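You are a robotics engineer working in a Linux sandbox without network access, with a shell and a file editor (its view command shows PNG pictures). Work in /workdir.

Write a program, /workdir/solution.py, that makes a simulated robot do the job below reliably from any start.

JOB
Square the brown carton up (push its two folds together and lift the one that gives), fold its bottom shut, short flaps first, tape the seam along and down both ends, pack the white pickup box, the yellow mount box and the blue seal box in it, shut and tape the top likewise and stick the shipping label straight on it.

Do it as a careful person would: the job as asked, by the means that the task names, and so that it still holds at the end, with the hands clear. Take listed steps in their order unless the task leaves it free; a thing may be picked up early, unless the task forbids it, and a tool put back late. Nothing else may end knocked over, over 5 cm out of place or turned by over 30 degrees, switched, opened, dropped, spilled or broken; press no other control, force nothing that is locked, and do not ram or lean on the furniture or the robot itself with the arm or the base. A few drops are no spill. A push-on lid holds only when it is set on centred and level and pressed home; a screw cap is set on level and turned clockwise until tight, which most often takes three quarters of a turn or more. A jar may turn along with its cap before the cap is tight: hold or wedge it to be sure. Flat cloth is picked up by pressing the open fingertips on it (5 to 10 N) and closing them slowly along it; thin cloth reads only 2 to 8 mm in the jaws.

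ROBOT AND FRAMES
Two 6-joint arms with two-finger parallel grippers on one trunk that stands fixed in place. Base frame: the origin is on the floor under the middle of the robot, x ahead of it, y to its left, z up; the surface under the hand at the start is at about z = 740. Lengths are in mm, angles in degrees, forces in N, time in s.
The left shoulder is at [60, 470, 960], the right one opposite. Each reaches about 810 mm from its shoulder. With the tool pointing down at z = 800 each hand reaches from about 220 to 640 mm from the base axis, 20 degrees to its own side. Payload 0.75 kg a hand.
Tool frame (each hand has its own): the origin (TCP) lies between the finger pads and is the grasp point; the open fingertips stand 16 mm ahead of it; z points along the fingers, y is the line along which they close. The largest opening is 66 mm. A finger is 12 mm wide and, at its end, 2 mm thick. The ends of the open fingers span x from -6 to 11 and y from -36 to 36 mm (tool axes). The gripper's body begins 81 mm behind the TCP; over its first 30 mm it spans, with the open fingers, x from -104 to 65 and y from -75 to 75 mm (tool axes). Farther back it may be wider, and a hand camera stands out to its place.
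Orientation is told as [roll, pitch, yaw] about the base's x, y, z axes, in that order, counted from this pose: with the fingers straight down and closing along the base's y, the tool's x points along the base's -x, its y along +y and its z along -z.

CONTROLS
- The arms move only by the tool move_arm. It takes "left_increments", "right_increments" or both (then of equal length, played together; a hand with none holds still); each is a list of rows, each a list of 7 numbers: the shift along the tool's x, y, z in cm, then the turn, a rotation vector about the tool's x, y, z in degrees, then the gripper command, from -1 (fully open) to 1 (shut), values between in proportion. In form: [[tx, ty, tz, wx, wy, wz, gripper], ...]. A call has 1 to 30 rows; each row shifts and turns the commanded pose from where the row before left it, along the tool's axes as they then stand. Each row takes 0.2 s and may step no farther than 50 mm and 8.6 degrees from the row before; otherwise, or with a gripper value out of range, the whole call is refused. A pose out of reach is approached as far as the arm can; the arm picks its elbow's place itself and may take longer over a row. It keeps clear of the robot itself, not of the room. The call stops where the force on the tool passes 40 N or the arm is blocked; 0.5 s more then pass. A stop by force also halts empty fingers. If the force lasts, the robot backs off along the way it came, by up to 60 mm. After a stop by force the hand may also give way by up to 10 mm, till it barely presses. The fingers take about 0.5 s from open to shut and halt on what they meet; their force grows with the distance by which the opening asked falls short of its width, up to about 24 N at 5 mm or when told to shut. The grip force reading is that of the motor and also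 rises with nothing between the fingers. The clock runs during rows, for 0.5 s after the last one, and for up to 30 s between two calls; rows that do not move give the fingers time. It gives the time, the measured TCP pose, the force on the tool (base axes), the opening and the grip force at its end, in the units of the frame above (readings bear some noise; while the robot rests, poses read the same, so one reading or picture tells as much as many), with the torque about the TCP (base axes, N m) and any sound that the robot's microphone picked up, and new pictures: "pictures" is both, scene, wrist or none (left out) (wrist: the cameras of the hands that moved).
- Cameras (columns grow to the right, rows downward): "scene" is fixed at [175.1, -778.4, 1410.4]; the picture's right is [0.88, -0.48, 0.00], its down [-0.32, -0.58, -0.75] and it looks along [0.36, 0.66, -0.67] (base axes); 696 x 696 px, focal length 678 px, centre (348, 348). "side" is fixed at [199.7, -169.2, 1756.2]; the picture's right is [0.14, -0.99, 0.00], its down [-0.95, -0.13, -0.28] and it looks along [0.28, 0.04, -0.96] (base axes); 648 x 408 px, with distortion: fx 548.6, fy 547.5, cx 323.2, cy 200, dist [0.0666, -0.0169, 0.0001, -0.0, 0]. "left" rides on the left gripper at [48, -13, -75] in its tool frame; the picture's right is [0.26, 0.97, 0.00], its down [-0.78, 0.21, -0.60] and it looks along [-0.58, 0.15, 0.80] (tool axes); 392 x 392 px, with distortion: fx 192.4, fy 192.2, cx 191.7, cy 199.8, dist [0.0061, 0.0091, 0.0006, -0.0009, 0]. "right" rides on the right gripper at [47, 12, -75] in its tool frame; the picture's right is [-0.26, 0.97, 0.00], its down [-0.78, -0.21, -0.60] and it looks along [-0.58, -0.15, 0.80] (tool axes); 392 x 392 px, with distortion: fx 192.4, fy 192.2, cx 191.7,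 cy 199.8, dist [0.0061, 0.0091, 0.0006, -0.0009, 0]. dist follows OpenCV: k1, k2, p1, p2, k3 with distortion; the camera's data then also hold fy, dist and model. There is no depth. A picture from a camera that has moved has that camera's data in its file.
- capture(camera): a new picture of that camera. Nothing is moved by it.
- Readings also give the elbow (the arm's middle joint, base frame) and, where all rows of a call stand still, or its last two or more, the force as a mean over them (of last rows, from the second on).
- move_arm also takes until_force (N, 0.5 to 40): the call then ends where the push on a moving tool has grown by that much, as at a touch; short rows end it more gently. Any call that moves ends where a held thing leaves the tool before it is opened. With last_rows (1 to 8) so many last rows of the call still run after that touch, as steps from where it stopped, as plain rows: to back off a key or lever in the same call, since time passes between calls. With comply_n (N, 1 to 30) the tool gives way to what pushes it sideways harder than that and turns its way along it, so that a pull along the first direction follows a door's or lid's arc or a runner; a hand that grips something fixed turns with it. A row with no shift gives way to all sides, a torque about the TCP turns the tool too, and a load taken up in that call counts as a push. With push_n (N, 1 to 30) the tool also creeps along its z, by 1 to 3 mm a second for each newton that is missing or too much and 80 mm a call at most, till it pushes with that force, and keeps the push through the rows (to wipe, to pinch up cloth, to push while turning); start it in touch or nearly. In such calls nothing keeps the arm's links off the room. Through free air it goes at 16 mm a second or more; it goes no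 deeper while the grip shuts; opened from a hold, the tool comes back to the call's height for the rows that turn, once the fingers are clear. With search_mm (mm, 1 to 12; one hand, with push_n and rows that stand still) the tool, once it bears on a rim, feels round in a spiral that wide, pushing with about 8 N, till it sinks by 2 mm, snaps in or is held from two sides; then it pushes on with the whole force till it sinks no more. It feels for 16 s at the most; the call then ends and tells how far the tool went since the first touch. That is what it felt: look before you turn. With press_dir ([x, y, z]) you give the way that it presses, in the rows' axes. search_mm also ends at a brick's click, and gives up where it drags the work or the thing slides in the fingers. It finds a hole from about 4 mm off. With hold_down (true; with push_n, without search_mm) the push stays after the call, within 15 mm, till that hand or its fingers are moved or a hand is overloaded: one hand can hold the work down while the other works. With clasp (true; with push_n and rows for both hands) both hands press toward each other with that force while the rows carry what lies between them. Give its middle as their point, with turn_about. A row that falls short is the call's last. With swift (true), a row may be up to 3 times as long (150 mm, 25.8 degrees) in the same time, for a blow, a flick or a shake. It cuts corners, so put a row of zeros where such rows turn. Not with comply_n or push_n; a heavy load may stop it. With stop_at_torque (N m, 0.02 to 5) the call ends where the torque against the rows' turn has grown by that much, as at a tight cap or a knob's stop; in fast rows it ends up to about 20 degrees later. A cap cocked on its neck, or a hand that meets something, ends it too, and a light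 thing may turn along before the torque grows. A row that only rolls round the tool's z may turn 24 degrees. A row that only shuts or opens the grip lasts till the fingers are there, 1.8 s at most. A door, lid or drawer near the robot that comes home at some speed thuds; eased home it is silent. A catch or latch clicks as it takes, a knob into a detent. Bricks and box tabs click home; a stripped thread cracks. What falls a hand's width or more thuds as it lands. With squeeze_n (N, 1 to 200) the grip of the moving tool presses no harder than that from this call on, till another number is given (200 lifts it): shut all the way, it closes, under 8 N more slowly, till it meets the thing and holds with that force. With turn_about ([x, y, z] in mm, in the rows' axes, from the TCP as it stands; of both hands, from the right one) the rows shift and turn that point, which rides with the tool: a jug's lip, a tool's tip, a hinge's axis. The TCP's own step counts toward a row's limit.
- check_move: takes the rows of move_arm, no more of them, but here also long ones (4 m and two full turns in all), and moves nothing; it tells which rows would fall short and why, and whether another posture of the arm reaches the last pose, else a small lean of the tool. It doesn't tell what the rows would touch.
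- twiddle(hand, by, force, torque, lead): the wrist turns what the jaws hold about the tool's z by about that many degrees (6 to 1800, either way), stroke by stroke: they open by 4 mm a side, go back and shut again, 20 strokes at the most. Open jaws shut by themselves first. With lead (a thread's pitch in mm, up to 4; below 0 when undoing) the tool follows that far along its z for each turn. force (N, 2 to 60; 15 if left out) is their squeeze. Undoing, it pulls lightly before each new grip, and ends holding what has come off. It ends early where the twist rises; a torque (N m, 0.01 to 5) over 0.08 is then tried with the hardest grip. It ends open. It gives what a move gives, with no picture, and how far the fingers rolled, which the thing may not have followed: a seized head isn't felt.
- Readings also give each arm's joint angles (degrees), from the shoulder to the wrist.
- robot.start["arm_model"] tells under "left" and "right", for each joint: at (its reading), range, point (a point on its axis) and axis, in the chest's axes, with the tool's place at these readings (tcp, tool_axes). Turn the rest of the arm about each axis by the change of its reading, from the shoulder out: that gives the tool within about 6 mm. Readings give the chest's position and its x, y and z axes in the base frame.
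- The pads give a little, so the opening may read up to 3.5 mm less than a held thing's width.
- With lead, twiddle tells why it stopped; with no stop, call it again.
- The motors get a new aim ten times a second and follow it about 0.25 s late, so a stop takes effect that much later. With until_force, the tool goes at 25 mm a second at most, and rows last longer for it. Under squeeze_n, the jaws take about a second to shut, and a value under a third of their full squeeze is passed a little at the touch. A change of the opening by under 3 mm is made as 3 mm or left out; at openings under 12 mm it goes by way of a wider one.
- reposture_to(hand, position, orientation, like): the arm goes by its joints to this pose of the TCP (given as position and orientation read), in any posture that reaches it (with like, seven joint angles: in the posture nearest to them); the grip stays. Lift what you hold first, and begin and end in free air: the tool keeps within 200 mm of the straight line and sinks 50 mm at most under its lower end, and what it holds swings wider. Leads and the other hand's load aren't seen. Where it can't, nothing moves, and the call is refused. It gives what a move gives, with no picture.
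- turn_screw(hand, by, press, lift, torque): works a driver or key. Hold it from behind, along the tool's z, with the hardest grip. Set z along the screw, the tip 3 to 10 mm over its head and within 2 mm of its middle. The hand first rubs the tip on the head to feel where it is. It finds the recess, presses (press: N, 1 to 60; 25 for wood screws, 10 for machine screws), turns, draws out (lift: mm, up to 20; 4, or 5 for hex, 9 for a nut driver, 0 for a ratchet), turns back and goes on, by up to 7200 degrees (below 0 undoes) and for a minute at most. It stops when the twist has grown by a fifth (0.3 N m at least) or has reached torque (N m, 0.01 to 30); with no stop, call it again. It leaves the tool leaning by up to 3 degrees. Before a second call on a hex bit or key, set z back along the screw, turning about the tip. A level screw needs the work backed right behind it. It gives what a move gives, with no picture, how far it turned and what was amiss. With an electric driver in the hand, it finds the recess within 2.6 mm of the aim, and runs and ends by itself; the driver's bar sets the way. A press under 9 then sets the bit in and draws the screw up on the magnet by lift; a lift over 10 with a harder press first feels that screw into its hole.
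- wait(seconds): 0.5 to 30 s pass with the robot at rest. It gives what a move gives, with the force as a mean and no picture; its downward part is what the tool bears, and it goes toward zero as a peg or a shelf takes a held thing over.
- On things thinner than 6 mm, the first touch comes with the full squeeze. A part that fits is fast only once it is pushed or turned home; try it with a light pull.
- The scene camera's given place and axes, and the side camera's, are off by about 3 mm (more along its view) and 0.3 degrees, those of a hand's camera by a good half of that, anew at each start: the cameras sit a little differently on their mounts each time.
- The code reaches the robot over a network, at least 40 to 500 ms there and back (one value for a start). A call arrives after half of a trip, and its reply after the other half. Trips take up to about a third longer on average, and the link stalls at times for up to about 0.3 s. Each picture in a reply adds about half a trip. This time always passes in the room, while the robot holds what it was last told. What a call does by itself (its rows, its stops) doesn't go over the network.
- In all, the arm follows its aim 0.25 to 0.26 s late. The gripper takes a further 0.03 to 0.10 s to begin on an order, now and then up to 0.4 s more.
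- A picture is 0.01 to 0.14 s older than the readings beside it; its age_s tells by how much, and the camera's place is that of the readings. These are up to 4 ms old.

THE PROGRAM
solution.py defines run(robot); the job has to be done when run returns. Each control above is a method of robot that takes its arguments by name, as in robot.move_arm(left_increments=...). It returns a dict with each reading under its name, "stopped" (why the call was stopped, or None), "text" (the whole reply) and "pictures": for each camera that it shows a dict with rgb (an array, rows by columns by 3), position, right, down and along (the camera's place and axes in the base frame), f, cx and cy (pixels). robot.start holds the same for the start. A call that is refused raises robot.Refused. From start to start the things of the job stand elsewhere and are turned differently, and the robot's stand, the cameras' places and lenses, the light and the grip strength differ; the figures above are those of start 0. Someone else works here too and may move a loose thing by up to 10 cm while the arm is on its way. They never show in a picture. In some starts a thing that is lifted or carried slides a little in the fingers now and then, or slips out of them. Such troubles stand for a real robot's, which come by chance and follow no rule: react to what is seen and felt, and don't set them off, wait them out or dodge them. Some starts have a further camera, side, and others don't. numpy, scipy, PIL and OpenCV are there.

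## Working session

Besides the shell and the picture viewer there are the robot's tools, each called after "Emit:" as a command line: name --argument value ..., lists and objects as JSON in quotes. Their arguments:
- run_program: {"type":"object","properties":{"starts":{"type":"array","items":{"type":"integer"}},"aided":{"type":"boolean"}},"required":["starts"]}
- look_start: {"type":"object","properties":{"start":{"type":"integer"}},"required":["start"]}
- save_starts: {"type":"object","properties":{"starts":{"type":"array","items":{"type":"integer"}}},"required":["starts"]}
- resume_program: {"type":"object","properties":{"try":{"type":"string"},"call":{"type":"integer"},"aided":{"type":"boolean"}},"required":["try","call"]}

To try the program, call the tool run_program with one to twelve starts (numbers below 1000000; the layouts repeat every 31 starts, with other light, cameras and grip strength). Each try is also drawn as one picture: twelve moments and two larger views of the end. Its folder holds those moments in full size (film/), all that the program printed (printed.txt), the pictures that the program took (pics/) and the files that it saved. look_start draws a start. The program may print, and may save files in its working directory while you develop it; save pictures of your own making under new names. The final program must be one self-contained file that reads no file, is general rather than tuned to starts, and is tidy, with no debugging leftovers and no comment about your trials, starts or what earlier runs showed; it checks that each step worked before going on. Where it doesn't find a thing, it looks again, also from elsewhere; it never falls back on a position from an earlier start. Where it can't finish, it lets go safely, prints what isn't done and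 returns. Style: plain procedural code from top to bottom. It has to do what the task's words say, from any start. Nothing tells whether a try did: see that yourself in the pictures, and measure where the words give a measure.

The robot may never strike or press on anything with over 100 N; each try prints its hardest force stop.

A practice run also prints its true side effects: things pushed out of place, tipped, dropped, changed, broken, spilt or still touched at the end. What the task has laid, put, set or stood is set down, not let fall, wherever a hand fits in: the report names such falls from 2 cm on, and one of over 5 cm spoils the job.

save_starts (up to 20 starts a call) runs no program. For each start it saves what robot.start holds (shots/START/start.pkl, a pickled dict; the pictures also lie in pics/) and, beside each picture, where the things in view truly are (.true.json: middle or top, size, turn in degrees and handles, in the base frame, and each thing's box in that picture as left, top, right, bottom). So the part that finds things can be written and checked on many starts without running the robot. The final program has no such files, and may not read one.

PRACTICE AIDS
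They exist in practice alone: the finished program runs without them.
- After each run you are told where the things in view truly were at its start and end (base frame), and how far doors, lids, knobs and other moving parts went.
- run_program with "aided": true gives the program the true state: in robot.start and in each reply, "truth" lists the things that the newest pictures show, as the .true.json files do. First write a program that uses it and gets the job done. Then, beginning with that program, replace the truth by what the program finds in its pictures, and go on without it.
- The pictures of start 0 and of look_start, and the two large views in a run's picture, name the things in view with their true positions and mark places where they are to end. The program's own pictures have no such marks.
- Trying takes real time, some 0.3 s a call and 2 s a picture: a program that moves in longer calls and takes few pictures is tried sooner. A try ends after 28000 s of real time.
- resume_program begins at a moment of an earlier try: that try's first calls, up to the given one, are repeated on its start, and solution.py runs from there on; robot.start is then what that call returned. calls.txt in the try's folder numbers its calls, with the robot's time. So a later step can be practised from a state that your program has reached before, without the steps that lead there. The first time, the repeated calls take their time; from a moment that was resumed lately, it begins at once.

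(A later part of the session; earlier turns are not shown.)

```bash
cd /workdir/dev/p; cat 0_geometry.py 1_0motion.py
```

```text
"""Erects a flat carton, tapes its bottom, packs three boxes, tapes its top and labels it.

Lengths are in mm, angles in degrees and forces in N. Poses are 4x4 matrices in the base frame.
Everything is found with the two hand cameras, after the arms have been calibrated on the flat carton.
"""
import re
from contextlib import suppress
from itertools import product
from types import SimpleNamespace

import cv2
import numpy as np
from scipy.ndimage import gaussian_filter, map_coordinates
from scipy.spatial import cKDTree
from scipy.spatial.transform import Rotation


class Trouble(Exception):
    """A step did not work."""


class Dropped(Trouble):
    """A thing slipped out of the fingers."""


# ---------------------------------------------------------------- geometry

X, Y, Z = np.eye(3)


def sin(angle):
    return np.sin(np.radians(angle))


def cos(angle):
    return np.cos(np.radians(angle))


def wrap(angle, period=360):
    return (angle + period / 2) % period - period / 2


def bearing(vector):
    return np.degrees(np.arctan2(vector[1], vector[0]))


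def norm(vector):
    return float(np.linalg.norm(vector))


def unit(vector):
    return np.asarray(vector, float) / norm(vector)


def rx(angle):
    c, s = cos(angle), sin(angle)
    return np.array([[1, 0, 0], [0, c, -s], [0, s, c]])


def ry(angle):
    c, s = cos(angle), sin(angle)
    return np.array([[c, 0, s], [0, 1, 0], [-s, 0, c]])


def rz(angle):
    c, s = cos(angle), sin(angle)
    return np.array([[c, -s, 0], [s, c, 0], [0, 0, 1]])


def rotation(vector):
    return cv2.Rodrigues(np.radians(np.asarray(vector, float)))[0]


def rotation_vector(matrix):
    return Rotation.from_matrix(matrix).as_rotvec(degrees=True)


def axes(z, y):
    """The orientation with this z axis whose y axis is nearest to y."""
    z = unit(z)
    y = unit(y - z * np.dot(y, z))
    return np.column_stack([np.cross(y, z), y, z])


def pose(position=(0, 0, 0), orientation=np.eye(3)):
    matrix = np.eye(4)
    matrix[:3, :3], matrix[:3, 3] = orientation, position
    return matrix


def turned(orientation, about=(0, 0, 0)):
    return pose(about - orientation @ about, orientation)


def inverse(frame):
    return pose(-frame[:3, :3].T @ frame[:3, 3], frame[:3, :3].T)


def shifted(frame, shift):
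    return pose(frame[:3, 3] + shift, frame[:3, :3])


def apply(frame, points):
    return np.asarray(points, float) @ frame[:3, :3].T + frame[:3, 3]


def blend(a, b, share):
    turn = rotation_vector(a[:3, :3].T @ b[:3, :3])
    return pose(a[:3, 3] + (b[:3, 3] - a[:3, 3]) * share, a[:3, :3] @ rotation(turn * share))


def shares(count):
    return np.arange(1, count + 1) / count


# A solid is a cuboid, given as the pose of its middle and its half sizes.
CORNERS = np.array(list(product((-1, 1), repeat=3)), float)
EDGES = np.array([(a, b) for a in range(8) for b in range(a) if np.abs(CORNERS[a] - CORNERS[b]).sum() == 2])


def cuboid(low, high, frame=np.eye(4)):
    return frame @ pose(np.add(low, high) / 2), np.abs(np.subtract(high, low)) / 2


def placed(frame, solids):
    return [(frame @ middle, half) for middle, half in solids]


def corners(solids):
    return np.array([apply(middle, CORNERS * half) for middle, half in solids])


def wire(solids, spacing):
    """Points along the edges of the solids."""
    return np.vstack([np.linspace(box[a], box[b], int(norm(box[a] - box[b]) / spacing) + 2)
                      for box in corners(solids) for a, b in EDGES])


def gap(points, solids):
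    """The least distance of the points from the solids; below zero where one is inside."""
    least = 999.0
    for middle, half in solids:
        out = np.abs((points - middle[:3, 3]) @ middle[:3, :3]) - half
        least = min(least, (np.linalg.norm(np.maximum(out, 0), axis=1) + np.minimum(out.max(1), 0)).min())
    return least


# ---------------------------------------------------------------- the arms' build

LEFT, RIGHT = SIDES = ("left", "right")
OTHER = {LEFT: RIGHT, RIGHT: LEFT}
SIGN = {LEFT: -1, RIGHT: 1}
SHOULDER = {LEFT: np.array([60.0, 470, 960]), RIGHT: np.array([60.0, -470, 960])}
UPPER_ARM, FOREARM, HAND = np.array([60.0, 0, 300]), 300.0, 199.7
REACH = norm(UPPER_ARM) + FOREARM
LIMITS = np.array([[-175, 175], [-104, 70], [2, 178], [-175, 175], [-105, 126], [-175, 175]], float)
STIFFNESS = np.array([70, 230, 350, 55, 200, 10.0])  # N m per radian
HAND_WEIGHT = np.array([0, 8.5, 7.5, 4, 4, 0])  # the weight at the hand that each joint's motor does not allow for
FRICTION = np.array([0.05, 0.45, 0.25, 0.1, 0.1, 0.1])  # the angle by which each joint trails its aim
TOOL_AXES = np.array([[0, 0, 1.0], [0, 1, 0], [-1, 0, 0]])
DOWN = np.diag([-1.0, 1, -1])
OPEN = 66.0
mounting = {side: np.eye(4) for side in SIDES}  # how far each arm stands off its nominal place

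# Points of the hand, in the tool's frame.
TIP, PAD, TIP_EDGE = np.array([3.5, 0, 16]), np.array([3.5, 0, 10]), np.array([9.5, 0, 16])
HAND_BODY = np.vstack([
    wire([cuboid((-43, -75, -102), (27, 75, -81)), cuboid((36, -24, -95), (62, 24, -68)),
          cuboid((-123, -33, -137), (-60, 33, -93))], 10),
    wire([cuboid((-45, -32, -170), (28, 32, -102)), cuboid((-28, -28, -225), (28, 28, -170))], 28)])
FINGER = np.vstack([np.vstack([np.linspace(tip, (x, y, -50), 10), np.linspace((x, y, -58), (x, y, -74), 3)])
                    for tip, x, y in (((-2.5, 0, 16), -33, 0), ((9.5, 0, 16), 26, 0),
                                      ((-2.5, 2, 16), -33, 27), ((9.5, 2, 16), 26, 27))])


def hand_points(opening):
    finger = FINGER + Y * opening / 2
    return np.vstack([HAND_BODY, finger, finger * (1, -1, 1)])


def chain(side, joints):
    """The tool's pose, and a point on each joint's axis with that axis."""
    s = SIGN[side]
    waist = rz(s * joints[0])
    upper = waist @ ry(joints[1])
    fore = upper @ ry(joints[2] - 90)
    rolled = fore @ rx(s * joints[3])
    bent = rolled @ ry(joints[4])
    elbow = SHOULDER[side] + upper @ UPPER_ARM
    wrist = elbow + FOREARM * fore[:, 0]
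    tool = pose(wrist + HAND * bent[:, 0], bent @ rx(s * joints[5]) @ TOOL_AXES)
    points = np.array([SHOULDER[side], SHOULDER[side], elbow, wrist, wrist, wrist])
    spindles = np.array([s * Z, waist[:, 1], waist[:, 1], s * fore[:, 0], rolled[:, 1], s * bent[:, 0]])
    return mounting[side] @ tool, apply(mounting[side], points), spindles


def tool_pose(side, joints):
    return chain(side, joints)[0]


def joints_for(side, tool, near=None):
    """The joint angles for a tool pose, or None where it is too far away."""
    s, tool = SIGN[side], inverse(mounting[side]) @ tool
    wrist = apply(tool, -HAND * Z) - SHOULDER[side]
    out, span, upper = norm(wrist[:2]), norm(wrist), norm(UPPER_ARM)
    if span > REACH - 0.5:
        return None
    inner = np.degrees(np.arccos(min(1, (upper ** 2 + span ** 2 - FOREARM ** 2) / (2 * upper * span))))
    rise = bearing((out, wrist[2])) + inner
    shoulder = bearing(UPPER_ARM[::2]) - rise
    pitch = -bearing((out - upper * cos(rise), wrist[2] - upper * sin(rise)))
    m = (rz(bearing(wrist)) @ ry(pitch)).T @ tool[:3, :3] @ TOOL_AXES.T
    bend, roll, spin = np.degrees(np.arccos(np.clip(m[0, 0], -1, 1))), bearing((-m[2, 0], m[1, 0])), bearing(m[0, :0:-1])
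    both = [np.array([s * bearing(wrist), shoulder, pitch + 90 - shoulder,
                      s * wrap(roll + flip), way * bend, s * wrap(spin + flip)]) for flip, way in ((0, 1), (180, -1))]
    if near is None:
        return both[0] if abs(both[0][3]) < 125 else both[1]
    return min((near + wrap(joints - near) for joints in both), key=lambda joints: np.abs(joints - near).sum())


def margin(joints):
    """How far the joints are from their limits."""
    return -99.0 if joints is None else np.minimum(joints - LIMITS[:, 0], LIMITS[:, 1] - joints).min()


def aimed(point, z, y, at=TIP):
    """The tool pose with these z and y axes that puts the hand's point `at` on `point`."""
    orientation = axes(z, y)
    return pose(point - orientation @ at, orientation)


def leaning(point, tilt, towards, roll=0, at=TIP):
    """The tool pose that points `tilt` off straight down, at the bearing `towards`, with `at` on `point`."""
    orientation = rz(towards) @ ry(-tilt) @ DOWN @ rz(roll)
    return pose(point - orientation @ at, orientation)


def eased(side, tool, spare=12, most=64):
    """The pose, leant towards the shoulder about the fingertips as far as the reach needs."""
    tip = apply(tool, TIP)
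    hinge = np.cross(unit((tip - SHOULDER[side]) * (1, 1, 0)), Z)
    for angle in range(most):
        leant = turned(rotation(hinge * angle), tip) @ tool
        if norm(apply(inverse(mounting[side]) @ leant, -HAND * Z) - SHOULDER[side]) < REACH - spare:
            return leant
    return tool


# ---------------------------------------------------------------- moving the arms

TABLE = 740.0
FIXTURES = {"stand": cuboid((-420, -700, 735), (178, 700, 835)), "table": cuboid((-500, -1500, 640), (1500, 1500, TABLE))}
REST = np.array([5.0, -15, 85, 0, 100, 5])

# What is known of the arms and of the things on the table; run() fills these in.
world = SimpleNamespace(robot=None)
arms = {}
things = {}


def say(text):
    print(text, flush=True)


def take_readings(reply):
    for side, arm in arms.items():
        if side + "_position" in reply:
            turn = Rotation.from_euler("xyz", reply[side + "_orientation"], degrees=True).as_matrix()
            coarse = np.delete(reply[side + "_joint angles"], 2)
            fine = joints_for(side, mounting[side] @ pose(reply[side + "_position"], turn @ DOWN), coarse)
            arm.read = fine if fine is not None and np.abs(fine - coarse).max() < 1.5 else coarse
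            arm.opening = reply[side + "_opening"]
    return reply


def ask(control, **arguments):
    try:
        return take_readings(getattr(world.robot, control)(**arguments))
    except world.robot.Refused as why:
        raise Trouble(str(why)) from None


def check_grips():
    """Fingers that have shut on nothing have lost what they held; it lies about where the hand is."""
    for side, arm in arms.items():
        if arm.opening < arm.least:
            name = arm.held
            if name:
                things[name].frame = on_table(*place_of(tool_now(side) @ arm.hold))
            arm.held, arm.load, arm.least = None, None, -1
            raise Dropped(f"the {name or 'flap'} slipped out of the {side} hand")


def joints_now(side):
    return arms[side].read + arms[side].offset


def joints_aimed(side):
    return arms[side].sent + arms[side].offset


def tool_now(side):
    return tool_pose(side, joints_now(side))


def tool_aimed(side):
    return tool_pose(side, joints_aimed(side))


def posture_for(side, tool, later=()):
    """The posture for a pose, with the wrist turned so that the later poses keep the joints off their limits."""
    def room(joints):
        least = margin(joints)
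        for pose_ahead in later:
            joints = joints_for(side, eased(side, pose_ahead, 2), joints)
            least = min(least, margin(joints))
        return min(least, 25)

    joints = joints_for(side, tool)
    if joints is not None:
        joints = max(joints, wrap(joints * (1, 1, 1, 1, -1, 1) + (0, 0, 0, 180, 0, 180)), key=room)
    if margin(joints) < 0:
        raise Trouble(f"the {side} hand cannot reach {np.round(tool[:3, 3])}")
    return joints


def order_for(side, joints):
    """The pose to tell the robot for these readings of the joints."""
    return inverse(mounting[side]) @ tool_pose(side, joints)


def orders_for(side, poses):
    """What to tell the robot so that the hand goes through the poses, despite its sag and the joints' friction."""
    arm, orders = arms[side], []
    joints, way = arm.sent, arm.way
    for goal in poses:
        before, joints = joints, joints_for(side, eased(side, goal, 2, 15), joints + arm.offset)
        if joints is None or margin(joints - arm.offset) < -1.5:
            raise Trouble(f"the {side} hand cannot reach {np.round(goal[:3, 3])}")
        tool, points, spindles = chain(side, joints)
        torques = HAND_WEIGHT * (np.cross(spindles, apply(tool, -100 * Z) - points) @ Z)
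        if arm.held == GUN:
            torques += GUN_WEIGHT * (np.cross(spindles, apply(tool @ arm.hold, GUN_MIDDLE) - points) @ Z)
        joints = np.clip(joints - arm.offset, *(LIMITS + (0.2, -0.2)).T)
        way = np.clip(way + (joints - before) / 0.2, -1, 1)
        orders.append(order_for(side, joints + np.degrees(torques / 1000 / STIFFNESS) + way * FRICTION))
    return orders, joints, way


def apart(a, b, step, turn):
    return max(norm(b[:3, 3] - a[:3, 3]) / step, norm(rotation_vector(a[:3, :3].T @ b[:3, :3])) / turn)


def divided(stages, step, turn):
    """The stages from the second on, with as many between them as keeps the steps and turns this small."""
    return [{side: blend(a[side], b[side], share) for side in a} for a, b in zip(stages, stages[1:])
            for share in shares(int(max(apart(a[side], b[side], step, turn) for side in a)) + 1)]


def rows_for(side, orders):
    steps = [inverse(a[side]) @ b[side] for a, b in zip(orders, orders[1:])]
    return [[*(step[:3, 3] / 10).tolist(), *rotation_vector(step[:3, :3]).tolist(), 1 - 2 * arms[side].jaws / OPEN]
            for step in steps]


def move(*stages, step=30, turn=7, pause=0, **options):
    """Moves through the stages, each a pose for one hand or both, and gives what was heard on the way."""
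    sides, heard, done, shortfalls = list(stages[0]), "", 0, 0
    path = divided([{side: tool_aimed(side) for side in sides}, *stages], step, turn) + [stages[-1]] * pause
    plans = {side: orders_for(side, [stage[side] for stage in path]) for side in sides}
    orders = [{side: arms[side].told for side in sides}]
    orders += divided(orders + [{side: plans[side][0][k] for side in sides} for k in range(len(path))], 49, 8.4)
    while done < len(orders) - 1:
        part = orders[done:done + 31]
        reply = ask("move_arm", **{side + "_increments": rows_for(side, part) for side in sides}, **options)
        heard += str(reply.get("heard") or "")
        short = [int(re.search(r"\d+", text)[0]) for key, text in reply.items() if "out of reach" in key]
        shortfalls += bool(short)
        if reply["stopped"] or shortfalls > 4:
            stand_still(sides)
            check_grips()
            # Card that only lay between open fingers also counts as a held thing when it leaves them.
            if "held thing" not in (reply["stopped"] or ""):
                raise Trouble(reply["stopped"] or "a hand cannot follow its way")
            rest_of_path = path[min(nearest(path, tool_now) + 1, len(path) - 1):]
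            return heard + move(*rest_of_path, step=step + 1, turn=turn + 0.1, **options)
        if short:
            done += min(short) + nearest(part[min(short):], lambda side: order_for(side, arms[side].read))
            done = min(done + 1, len(orders) - 1)
            note("short", short, done, len(orders))
            for side in sides:
                restate(side, [order[side] for order in orders[:done + 1]])
        else:
            done += len(part) - 1
    for side in sides:
        arm = arms[side]
        arm.told, arm.way = orders[-1][side], plans[side][2]
        arm.sent = joints_for(side, tool_pose(side, plans[side][1]), arm.read)
    check_grips()
    return heard


def nearest(stages, pose_of):
    return int(np.argmin([sum(apart(pose_of(side), stage[side], 10, 3) for side in stage) for stage in stages]))


def stand_still(sides):
    """After a stop, the robot aims at where the hands are."""
    for side in sides:
        arm = arms[side]
        arm.sent, arm.told, arm.way = arm.read.copy(), order_for(side, arm.read), np.zeros(6)


def restate(side, orders=None):
    """Tells the robot the hand's aim outright: the last of the orders, in the posture that they lead to.

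    Steps that are added up let the aim wander, and can lose their way where the wrist is straight.
    """
    arm = arms[side]
    joints = arm.sent
    for order in orders or [arm.told]:
        joints = joints_for(side, eased(side, mounting[side] @ order, 1), joints)
    turn = Rotation.from_matrix(order[:3, :3] @ DOWN).as_euler("xyz", degrees=True)
    try:
        ask("reposture_to", hand=side, position=order[:3, 3].tolist(), orientation=turn.tolist(),
            like=np.insert(joints, 2, 0).tolist())
    except Trouble as why:
        note("restate refused", str(why)[:80])
        ask("wait", seconds=0.5)


def settle(goals, within=1.5, tries=2):
    """Takes out the sag and the friction by which the soft arms fall short of their aim."""
    for _ in range(tries):
        better = {}
        for side, goal in goals.items():
            joints = joints_for(side, goal, joints_now(side))
            if norm(goal[:3, 3] - tool_now(side)[:3, 3]) > within and joints is not None:
                better[side] = tool_pose(side, joints_aimed(side) + joints - joints_now(side))
        if better:
            move(better)


def near(goals, within):
    return all(norm(apply(goal, TIP) - apply(tool_now(side), TIP)) < within for side, goal in goals.items())


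def go(*stages, **options):
    move(*stages, **options)
    settle(stages[-1])


def pushing(side, tool, force, at=TIP):
    """The aim that makes the soft arm push with this force at the hand's point `at` when it stands at `tool`."""
    tool = eased(side, tool, 6, 15)
    joints = joints_for(side, tool, joints_aimed(side))
    if joints is None:
        raise Trouble(f"the {side} hand cannot reach {np.round(tool[:3, 3])}")
    _, points, spindles = chain(side, joints)
    torques = np.cross(spindles, apply(tool, at) - points) @ force / 1000
    return tool_pose(side, joints + np.degrees(torques / STIFFNESS))


def jaws(sides, opening, squeeze=200):
    for side in sides:
        arms[side].jaws, arms[side].least = float(np.clip(opening, 0, OPEN)), -1
    move({side: tool_aimed(side) for side in sides}, pause=2, squeeze_n=squeeze)


def grip(sides, width, squeeze=200):
    """Shuts the fingers, and tells whether they hold something about that wide."""
    jaws(sides, 0, squeeze)
    held = all(0.72 * width < arms[side].opening + 1.5 < width + 6 for side in sides)
    for side in sides if held else ():
        arms[side].least = max(arms[side].opening - 8, 0.8)
    return held


def raised(goals, height):
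    return {side: shifted(goal, height * Z) for side, goal in goals.items()}


def withdraw(sides, shift):
    move({side: eased(side, shifted(tool_aimed(side), shift), 2) for side in sides})


def obstacles(but=()):
    known = [solid for name, thing in things.items() if name not in but and thing.frame is not None
             for solid in placed(thing.frame, thing.solids)]
    return known + world.doubtful + [solid for name, solid in FIXTURES.items() if name not in but]


def arm_points(side, joints):
    """Points of the hand with its load, and points along the middle of the arm's links."""
    tool, points, _ = chain(side, joints)
    hand = hand_points(max(arms[side].opening, arms[side].jaws))
    if arms[side].load is not None:
        hand = np.vstack([hand, arms[side].load])
    return apply(tool, hand), np.vstack([np.linspace(points[2], points[3], 12), np.linspace(points[1], points[2], 8)])


def clearance(side, postures, solids, other=None):
    """The least room that the arm has in these postures, from the solids and from the other arm."""
    hand, links = (np.vstack(part) for part in zip(*(arm_points(side, joints) for joints in postures)))
    far_hand, far_links = map(cKDTree, arm_points(OTHER[side], joints_now(OTHER[side]) if other is None else other))
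    room = [gap(hand, solids), gap(links, solids) - 30]
    for tree, points, thickness in ((far_hand, hand, 0), (far_hand, links, 30), (far_links, hand, 30), (far_links, links, 60)):
        room.append(tree.query(points, distance_upper_bound=thickness + 60)[0].min() - thickness)
    return min(room)


def between(a, b):
    return [a + (b - a) * share for share in shares(int(np.abs(b - a).max() / 4.5) + 1)]


def room_for(stages, but=()):
    """The least room that the arms have in the stages, from their joints' limits and from everything known."""
    solids, least = obstacles(but), 999
    for stage in stages:
        postures = {side: joints_for(side, tool) for side, tool in stage.items()}
        least = min(least, *(4 * (margin(joints) - 3) for joints in postures.values()))
        if least < 0:
            break
        least = min(least, *(clearance(side, [joints], solids, postures.get(OTHER[side], REST))
                             for side, joints in postures.items()))
    return least


def travel(side, goal, but=(), want=25):
    """Takes a hand to a pose, or to a posture, by a way that keeps clear of everything known."""
    start, end = joints_aimed(side), goal if goal.ndim == 1 else posture_for(side, goal)
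    solids = obstacles(but)
    if clearance(side, [end], solids) < 2:
        raise Trouble(f"the {side} hand has no room where it is to go")
    want = min(want, clearance(side, [start, end], solids) - 2)

    def retreats(joints):
        tool = tool_pose(side, joints)
        back = unit((SHOULDER[side] - tool[:3, 3]) * (1, 1, 0))
        shifts = (60 * Z, 140 * Z, 90 * (back + Z), 200 * back + 130 * Z, 100 * back + 240 * Z, -70 * tool[:3, 2])
        vias = [joints_for(side, eased(side, shifted(tool, shift)), joints) for shift in shifts]
        return [[]] + [[via] for via in vias if margin(via) > 6]

    routes = [[start, *a, *middle, *b, end] for a in retreats(start) for b in retreats(end) for middle in ([], [REST])]
    known, best, most = {}, None, -999
    for route in sorted(routes, key=lambda r: np.abs(np.diff(r, axis=0)).max(1).sum()):
        room = 999
        for a, b in zip(route, route[1:]):
            if room > most:
                key = a.tobytes() + b.tobytes()
                if key not in known:
                    known[key] = clearance(side, between(a, b), solids)
                room = min(room, known[key])
        if room > most:
            best, most = route, room
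        if most >= want:
            break
    if most < min(want, 4):
        raise Trouble(f"the {side} hand finds no free way")
    move(*({side: tool_pose(side, joints)} for a, b in zip(best, best[1:]) for joints in between(a, b)), step=46, turn=8.2)
    restate(side)


def rest(*sides):
    for side in sides:
        if np.abs(joints_aimed(side) - REST).max() > 8:
            travel(side, REST)


def bring(stage, *later):
    """Takes both hands to their poses, with the wrists turned as suits the later stages, and the freer hand first."""
    postures = {side: posture_for(side, tool, [ahead[side] for ahead in later]) for side, tool in stage.items()}
    for side in sorted(stage, key=lambda side: -clearance(side, [postures[side]], [])):
        if clearance(side, [postures[side]], []) < 25:
            rest(OTHER[side])
        travel(side, postures[side])


def wake(robot):
    vars(world).update(robot=robot, packed=[], doubtful=[], home_of_gun=None, label="on its feeder")
    things.clear()
    for side in SIDES:
        mounting[side] = np.eye(4)
        arms[side] = SimpleNamespace(offset=np.zeros(6), held=None, load=None, jaws=OPEN, least=-1)
    take_readings(robot.start)
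    stand_still(SIDES)
    for side, arm in arms.items():
        arm.lens = arm.mount = inverse(tool_now(side)) @ camera_in(robot.start["pictures"][side])
```

```bash
cd /workdir/dev/p; cat 1a_shapes.py 3_survey.py 4_handling.py
```

```text
# ---------------------------------------------------------------- the things' shapes

# The carton's own frame: x along the front wall, y towards the far end, z towards the back wall.
LONG, SHORT, FLAP, CARD = 220.0, 150.0, 75.0, 3.5
HINGE = {"front": 50.5, "right": 47.0, "back": 50.5, "left": 47.0}  # of a wall's flaps, from the wall's middle
OPEN_END, FAR_END = -1, 1  # the end that is being worked on, and the other one
FLAT = 2.0


def carton_shape(skew=90.0, flaps=None):
    """Walls and flaps; skew is the angle between the walls and flaps gives the angle of each (wall, end) that is bent."""
    across = SHORT * np.array([cos(skew), 0, sin(skew)])
    corner = -(across + LONG * X) / 2
    walls = {"front": (pose(corner), LONG), "right": (pose(corner + LONG * X, ry(-skew)), SHORT),
             "back": (pose(-corner, ry(180)), LONG), "left": (pose(corner + across, ry(180 - skew)), SHORT)}
    solids = []
    for name, (frame, length) in walls.items():
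        solids.append(cuboid((0, -HINGE[name], -CARD), (length, HINGE[name], 0), frame))
        for end in (OPEN_END, FAR_END):
            hinge = pose(end * HINGE[name] * Y, rx(end * (flaps or {}).get((name, end), 0)))
            solids.append(cuboid((3, 0, -CARD), (length - 3, end * FLAP, 0), frame @ hinge))
    return solids


def disc(centre, radius, low, high, slices=8):
    half = radius * np.array([cos(90 / slices), sin(90 / slices)])
    return [cuboid((*-half, low), (*half, high), pose((*centre, 0), rz(180 * k / slices))) for k in range(slices)]


def standing(size):
    return [cuboid((-size[0] / 2, -size[1] / 2, 0), (size[0] / 2, size[1] / 2, size[2]))]


def on_table(x, y, yaw):
    return pose((x, y, TABLE), rz(yaw))


def place_of(frame):
    return np.array([*frame[:2, 3], bearing(frame[:2, 0])])


def carton_frame(place, upright, solids):
    """The frame of a carton that lies on its front wall, or stands on its far end, at this x, y and yaw."""
    attitude = pose(orientation=rx(-90 * upright))
    return on_table(*place) @ shifted(attitude, -corners(placed(attitude, solids))[..., 2].min() * Z)


def set_carton(place=None):
    carton = things[CARTON]
    carton.solids = carton_shape(carton.skew, carton.flaps)
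    carton.frame = carton_frame(place_of(carton.frame) if place is None else place, carton.upright, carton.solids)


def carton_state(**changes):
    carton = things[CARTON]
    now = {"place": place_of(carton.frame), "upright": carton.upright, "skew": carton.skew, "flaps": dict(carton.flaps)}
    return SimpleNamespace(**{**now, **changes})


def solids_of(state):
    solids = carton_shape(state.skew, state.flaps)
    return placed(carton_frame(state.place, state.upright, solids), solids)


def foresee(*changes):
    """Notes the states in which the next action may leave the carton, besides the one that it is in."""
    things[CARTON].others = [carton_state(**change) for change in ({}, *changes)]


def foresee_flaps(*bends):
    foresee(*({"flaps": {**things[CARTON].flaps, **flaps}} for flaps in bends))


def is_shut(end):
    return things[CARTON].flaps.get(("front", end), 0) > 75


# All other things have their frame on the table, under their middle.
CARTON, GUN, FEEDER, LEAFLET = "brown carton", "tape gun", "label feeder", "leaflet"
BOXES = {"white box": (110, 40, 34), "yellow box": (85, 46, 40), "blue box": (56, 56, 30)}
FLAT_SHAPE = placed(pose((CARD + SHORT * sin(FLAT) / 2) * Z), carton_shape(FLAT))

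LABEL = cuboid((-57, -38, 74.5), (57, 38, 75))
GUN_RED = disc((37, 7.5), 37.8, 52.5, 53.5) + [cuboid((-151, -31.5, 15), (-21.5, -9, 42))]
GUN_WEIGHT, GUN_MIDDLE = 4.2, np.array([25, -5, 29])
ROLLER, ROLLER_RADIUS = np.array([141.5, -50.5, 29]), 12.0
SHAPES = {
    GUN: disc((37, 7.5), 55, 0, 58, 4) + [cuboid((-153, -31, 14), (-22, -9, 44)), cuboid((-45, -40, 0), (125, 0, 4)),
                                          cuboid((90, -45, 0), (135, -20, 56)), *disc(ROLLER[:2], ROLLER_RADIUS, 0, 56, 2)],
    FEEDER: [cuboid((-33, -60, 0), (85, 60, 75)), LABEL],
    LEAFLET: [cuboid((0, -212, 0), (110, 212, 325), pose(orientation=ry(35))), cuboid((0, -212, 0), (195, 212, 20))],
    **{name: standing(size) for name, size in BOXES.items()}}


# ---------------------------------------------------------------- finding the things

WORKSPACE = (130, -720), (800, 640)
UNSEEN = [cuboid((0, -900, 700), (900, 900, 830)), cuboid((590, -900, 700), (900, 900, 1010))]


def gun_stencil(x, y):
    out = np.minimum(np.hypot(x - 37, y - 7.5) - 38, np.maximum(np.abs(x + 86) - 65, np.abs(y + 20) - 12))
    return out < 0, (out >= 0) & (out < 14)


def leaflet_stencil(x, y):
    inside = (np.abs(x - 30) < 30) & (np.abs(y) < 210)
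    return inside, (np.abs(x - 15) < 45) & (np.abs(y) < 240) & ~inside


# Of each thing: its tint, the height and the stencil of that tint from above, the tinted solids and its turns.
LOOKS = {
    FEEDER: (white, 75, oblong(114, 76, 14), [LABEL], range(-90, 90, 5)),
    GUN: (red, 48, gun_stencil, GUN_RED, range(-180, 180, 4)),
    **{name: (tint, BOXES[name][2], oblong(*BOXES[name][:2], 12), SHAPES[name], range(-90, 90, 6))
       for name, tint in zip(BOXES, (white, yellow, blue))}}


def footprint(frame, solids):
    return cv2.convexHull(corners(placed(frame, solids)).reshape(-1, 3)[:, :2].astype(np.float32))[:, 0]


def blot(evidence, points, but=()):
    """The evidence without the cells on which known things stand."""
    evidence, cell = evidence.copy(), points[1, 0, 0] - points[0, 0, 0]
    for name, thing in things.items():
        if name not in but and thing.frame is not None:
            cells = (footprint(thing.frame, thing.solids) - points[0, 0, :2]) / cell
            cv2.fillConvexPoly(evidence, np.round(cells[:, ::-1]).astype(np.int32), 0)
    return evidence


def locate(name, views, area=WORKSPACE, least_support=0.55):
    """The frame of a thing that the views show within the area, or None."""
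    tint, height, stencil, solids, yaws = LOOKS[name]
    evidence, points = from_above(views, tint, TABLE + height, area, 3)
    place, merit = best_place(blot(evidence, points, [name]), points, stencil, 175 if name == GUN else 80, yaws)
    place, support, in_sight = fit_shape(views, tint, lambda values: placed(on_table(*values), solids), place,
                                         np.array([5, 5, 5]), reaches=(5, 3, 2.5))
    note(name, place, merit, support, in_sight)
    return on_table(*place) if merit > 0.28 and support >= least_support and in_sight > 25 else None


def look_at(side, target, tilt, towards, distance, high=15):
    """A view of the target from about that direction and distance, in the handiest posture that has room."""
    solids, choice = obstacles(), []
    for lean, turn, roll, back in product((0, 12, -12, 25), (0, 25, -25), range(-135, 181, 45), (0, 50)):
        joints = joints_for(side, gaze(target, tilt + lean, towards + turn, roll, distance + back, high))
        if margin(joints) > 6 and joints[2] > 15:
            cost = abs(lean) + abs(turn) * sin(abs(tilt)) + back / 4 + np.abs(joints - joints_aimed(side)).max() / 12
            choice.append((cost, joints))
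    for _, joints in sorted(choice, key=lambda entry: entry[0]):
        if clearance(side, [joints], solids) > 30:
            return view_from(side, joints)
    raise Trouble(f"the {side} hand finds no place to look from")


def side_of(point):
    return LEFT if point[1] > 0 else RIGHT


def sweep(side, spots):
    rest(OTHER[side])
    views = []
    for x, y, tilt, roll in spots:
        goal = gaze(np.array([x, -SIGN[side] * y, TABLE]), tilt, 0, SIGN[side] * roll, 350)
        if room_for([{side: goal}]) > 15:
            views.append(view_from(side, goal))
    return views


def survey():
    """Views of the whole table within reach."""
    spots = (240, 520, -10, 0), (420, 500, 8, 20), (620, 380, 25, 0), (460, 150, 15, 0), (250, 220, -8, -20)
    return sweep(LEFT, spots) + sweep(RIGHT, spots)


def second_survey():
    """Views of the table from elsewhere."""
    spots = (330, 600, 0, 80), (560, 520, 20, -70), (330, 380, 0, -80), (560, 220, 22, 60), (330, 90, 5, 70)
    return sweep(RIGHT, spots) + sweep(LEFT, spots)


def calibration_views(side, target, count=7):
    """Views of the target from postures that differ as much as they can."""
    rest(OTHER[side])
    solids, choice = obstacles(), []
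    for tilt, turn, roll, distance in product((5, 25, 45), range(-60, 61, 30), range(-135, 181, 45), (190, 280)):
        joints = joints_for(side, gaze(target, tilt, bearing(target - SHOULDER[side]) + turn, roll, distance))
        if margin(joints) > 12 and joints[2] > 25 and joints[4] > 20 and clearance(side, [joints], solids) > 50:
            choice.append(joints)
    weight, chosen = np.array([3, 3, 2, 1.2, 1.2, 0.6]), [np.median(choice, axis=0)]
    for _ in range(count):
        chosen.append(max(choice, key=lambda joints: min(norm((joints - other) * weight) for other in chosen)))
    return [view_from(side, joints) for joints in sorted(chosen[1:], key=lambda joints: joints[5])]


def spot_flat_carton(views):
    evidence, points = from_above(views, lambda view: 2 * brown(view) - 0.5, TABLE + 8, WORKSPACE, 8)
    place, merit = best_place(evidence, points, oblong(LONG + SHORT, 2 * (HINGE["front"] + FLAP), 40), 290, range(-180, 0, 4))
    return place if merit > 0.35 else None


def calibrate(views, place):
    """Finds the errors of the joints' readings and of the cameras' and arms' mounts from the flat carton's outline."""
    boxes = corners(FLAT_SHAPE)

    def scene(values):
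        for side, own in zip(SIDES, values[3:].reshape(2, -1)):
            arms[side].offset, arms[side].mount = own[:6], arms[side].lens @ pose(own[6:9], rotation(own[9:12]))
            mounting[side] = pose(own[12:15]) @ turned(rotation([*own[15:], 0]), SHOULDER[side])
        return [camera_of(view) for view in views], apply(on_table(*values[:3]), boxes)

    spread = np.array([25, 25, 6] + 2 * ([4] * 6 + [1.5] * 3 + [0.2] * 3 + [2.5] * 3 + [0.4] * 2))
    values, support, _ = fit(views, brown, scene, [*place] + [0] * 34, spread, reaches=(30, 20, 12, 6, 3, 2.5))
    scene(values)
    return values[:3], support


def slot_first(views, place):
    """The flat carton's place, turned so that the slots of its upper layer lie on the side of its negative x."""
    def dark(x):
        slots = apply(on_table(*place), [(x, y, 3 * CARD) for y in (-105, -90, -75, 75, 90, 105)])
        shades = []
        for view in views:
            pixels = project(view, camera_of(view), slots)[0]
            shades += list(sample(view.red, pixels)[sample(view.hidden, pixels, 0, 1) == 0])
        return -np.median(shades)
    return place if dark((SHORT - LONG) / 2) > dark((LONG - SHORT) / 2) else place + (0, 0, 180)


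def find_table(views):
    """Notes the outline of the table's top, and the leaflet that stands on it."""
    evidence, points = from_above(views, tabletop, TABLE, ((100, -800), (880, 800)), 5)
    top = cv2.morphologyEx((evidence > 0.5).astype(np.uint8), cv2.MORPH_OPEN, np.ones((5, 5), np.uint8))
    _, parts, sizes, _ = cv2.connectedComponentsWithStats(top)
    top = np.isin(parts, 1 + np.flatnonzero(sizes[1:, cv2.CC_STAT_AREA] > 1500))
    world.table = cv2.convexHull(points[top][:, :2].astype(np.float32))
    covered = np.zeros(top.shape)
    cv2.fillConvexPoly(covered, cv2.convexHull(np.argwhere(top)[:, ::-1].astype(np.int32)), 1)
    place, merit = best_place(blot(covered * (1 - evidence), points), points, leaflet_stencil, 250, range(-40, 41, 2))
    note(LEAFLET, place, merit)
    if merit > 0.6:
        things[LEAFLET] = SimpleNamespace(frame=on_table(*place), solids=SHAPES[LEAFLET])


def inside_table(point):
    return cv2.pointPolygonTest(world.table, (float(point[0]), float(point[1])), True)


def find_things():
    things.clear()
    for side, arm in arms.items():
        arm.offset, arm.mount, mounting[side] = np.zeros(6), arm.lens, np.eye(4)
    things["unseen"] = SimpleNamespace(frame=np.eye(4), solids=UNSEEN)
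    views = survey()
    if spot_flat_carton(views) is None:
        views += second_survey()
    place = spot_flat_carton(views)
    if place is None:
        raise Trouble("the flat carton is not in sight")
    for side in (RIGHT, LEFT):
        views += calibration_views(side, np.array([*place[:2], TABLE]))
    place, support = calibrate(views, place)
    note("calibrated", place, support)
    if support < 0.85:
        raise Trouble("the views of the flat carton do not agree")
    views = [develop(view) for view in views]
    del things["unseen"]
    things[CARTON] = SimpleNamespace(upright=False, skew=FLAT, flaps={}, others=[])
    set_carton(slot_first(views, place))
    for name in LOOKS:
        things[name] = SimpleNamespace(frame=None, solids=SHAPES[name])
    for name in (FEEDER, GUN):
        things[name].frame = locate(name, views, least_support=0.3)
    find_table(views)
    for name in BOXES:
        things[name].frame = locate(name, views, least_support=0)
    for name in LOOKS:
        if things[name].frame is None:
            search(name)


def search(name):
    things[name].frame, views = None, []
    for look in (second_survey, survey):
        views += look()
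        things[name].frame = locate(name, views, least_support=0 if name in BOXES else 0.3)
        if things[name].frame is not None:
            return
    raise Trouble(f"the {name} is not in sight")


def inspect(name, side):
    """Looks at a thing from just above, and follows it up if it is not where it was."""
    thing = things[name]
    for attempt in range(5):
        middle = apply(thing.frame, LOOKS[name][1] * Z)
        distance = (190 if name == GUN else 120) + 70 * (attempt % 2)
        view = look_at(side, middle, 5, bearing(middle - SHOULDER[side]), distance)
        frame = locate(name, [view], (middle[:2] - 290, middle[:2] + 290))
        if frame is not None:
            moved, thing.frame = norm(frame[:2, 3] - middle[:2]), frame
            if moved < 25:
                return
        elif attempt == 1:
            search(name)
    raise Trouble(f"the {name} is not clearly seen")


def note(*values):
    pass



# ---------------------------------------------------------------- picking up and putting down

GRIP_DEPTH = 13
GUN_HANDLE, GUN_GRIP = 22, np.array([-48.0, -20, 24])


def gun_hold(droop=40):
    """The gun's frame in the tool's; it is gripped at a slant, and can pivot between the pads."""
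    return pose(orientation=ry(-droop) @ np.diag([1.0, -1, -1])) @ pose(-GUN_GRIP)


def holds_for(name):
    """The ways to hold a thing, each as its frame in the tool's frame."""
    if name == GUN:
        return [gun_hold()]
    length, width, height = BOXES[name]
    hold = pose((TIP[0] + (length - width) / 8, 0, TIP[2] - GRIP_DEPTH + height), DOWN)
    return [hold @ pose(orientation=rz(turn)) for turn in range(0, 360, 90 if length == width else 180)]


def grasp_room(name, side, frame, hold):
    tool = frame @ inverse(hold)
    return room_for([{side: tool}, {side: shifted(tool, 45 * Z)}], [name, "table"])


def over(side, tool, height):
    return eased(side, shifted(tool, height * Z))


def pick(name, side, later=lambda hold: 999):
    """Takes a thing up; later(hold) tells how much room that hold leaves where the thing is to go."""
    thing, arm = things[name], arms[side]
    width = GUN_HANDLE if name == GUN else BOXES[name][1]
    jaws([side], OPEN)
    for _ in range(4):
        inspect(name, side)
        hold = max(holds_for(name), key=lambda hold: min(grasp_room(name, side, thing.frame, hold), later(hold)))
        tool = thing.frame @ inverse(hold)
        travel(side, over(side, tool, 70))
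        go({side: shifted(tool, (45 if name == GUN else 32) * Z)}, step=15)
        middle = thing.frame[:2, 3]
        frame = locate(name, [snapshot(side)], (middle - 200, middle + 200), 0.45)
        if frame is not None and norm(frame[:2, 3] - middle) < 10:
            tool = min((frame @ inverse(other) for other in holds_for(name)), key=lambda other: apart(other, tool, 1, 1))
            go({side: shifted(tool, 25 * Z)}, step=10)
            lower(side, tool)
            if tool_now(side)[2, 3] < tool[2, 3] + 7:
                if grip([side], width, 200 if name == GUN else 10):
                    arm.held, arm.hold, arm.origin = name, hold, tool @ hold
                    arm.load, thing.frame = apply(hold, wire(thing.solids, 15)), None
                    if name == GUN and world.home_of_gun is None:
                        world.home_of_gun = arm.origin
                    move({side: over(side, tool, 60)}, step=10)
                    return
                jaws([side], OPEN)
        move({side: over(side, tool, 70)}, step=20)
    raise Trouble(f"the {name} could not be gripped")


def lower(side, tool):
    """Takes the hand straight to a pose near by, with the allowance for sag that its aim has now."""
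    move({side: shifted(tool, tool_aimed(side)[:3, 3] - tool_now(side)[:3, 3])}, step=7)


def carry(name, side, use, later=lambda hold: 999):
    """Takes a thing up, unless it is in the hand, and uses it; where it slips out, takes it up again."""
    for tries_left in (2, 1, 0):
        try:
            if arms[side].held is None:
                pick(name, side, later)
            return use()
        except Dropped as why:
            if not tries_left:
                raise
            say(f"Taking it up again: {why}.")
            withdraw([side], 50 * Z)


def let_go(side, opening=OPEN):
    arm = arms[side]
    things[arm.held].frame = on_table(*place_of(tool_now(side) @ arm.hold))
    arm.held = arm.load = None
    jaws([side], opening)


def put(side, frame):
    """Sets the held thing down on the table."""
    arm = arms[side]
    tool = frame @ inverse(arm.hold)
    travel(side, over(side, tool, 100 if arm.held == GUN else 70))
    go({side: shifted(tool, (60 if arm.held == GUN else 20) * Z)}, step=15)
    move({side: tool}, step=8)
    if tool_now(side)[2, 3] > tool[2, 3] + 3:
        lower(side, shifted(tool, -2 * Z))
    let_go(side)
    move({side: shifted(tool, 35 * Z)}, {side: over(side, tool, 80)}, step=15)


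def free_place(name, zones):
    """The nearest place for a thing that is on the table, out of the zones, and where a hand can get at it."""
    thing, side, solids = things[name], mover_of(name), obstacles([name, "table"]) + zones
    x, y, yaw = place_of(thing.frame)
    outline_of_thing, choice = wire(thing.solids, 25), []
    turns = range(-45, 46, 15) if name == GUN else (0, 45, 90, 135)
    for spot in product(range(270, 660, 20), range(-640, 641, 20), yaw + np.array(turns)):
        if 230 < norm(spot[:2] - SHOULDER[side][:2]) < 530 and inside_table(spot) > 45:
            choice.append((norm(np.subtract(spot, (x, y, yaw))), spot))
    for room, (_, spot) in product((28, 12), sorted(choice)):
        frame = on_table(*spot)
        if (gap(apply(frame, outline_of_thing), solids) > room
                and min(map(inside_table, footprint(frame, thing.solids))) > 10
                and max(grasp_room(name, side, frame, hold) for hold in holds_for(name)) > room / 2):
            return frame
    return None


def mover_of(name):
    return LEFT if name == GUN else side_of(things[name].frame[:2, 3] + (0, 100))


def in_the_way(zones):
    return [name for name in (GUN, *BOXES) if gap(apply(things[name].frame, wire(things[name].solids, 15)), zones) < 0]


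def clear(zones):
    """Moves the boxes and the gun that are in the zones out of them."""
    for name in in_the_way(zones):
        side, frame = mover_of(name), free_place(name, zones)
        if frame is None:
            raise Trouble(f"there is no free place for the {name}")
        rest(OTHER[side])
        carry(name, side, lambda: put(side, frame), lambda hold: grasp_room(name, side, frame, hold))
```

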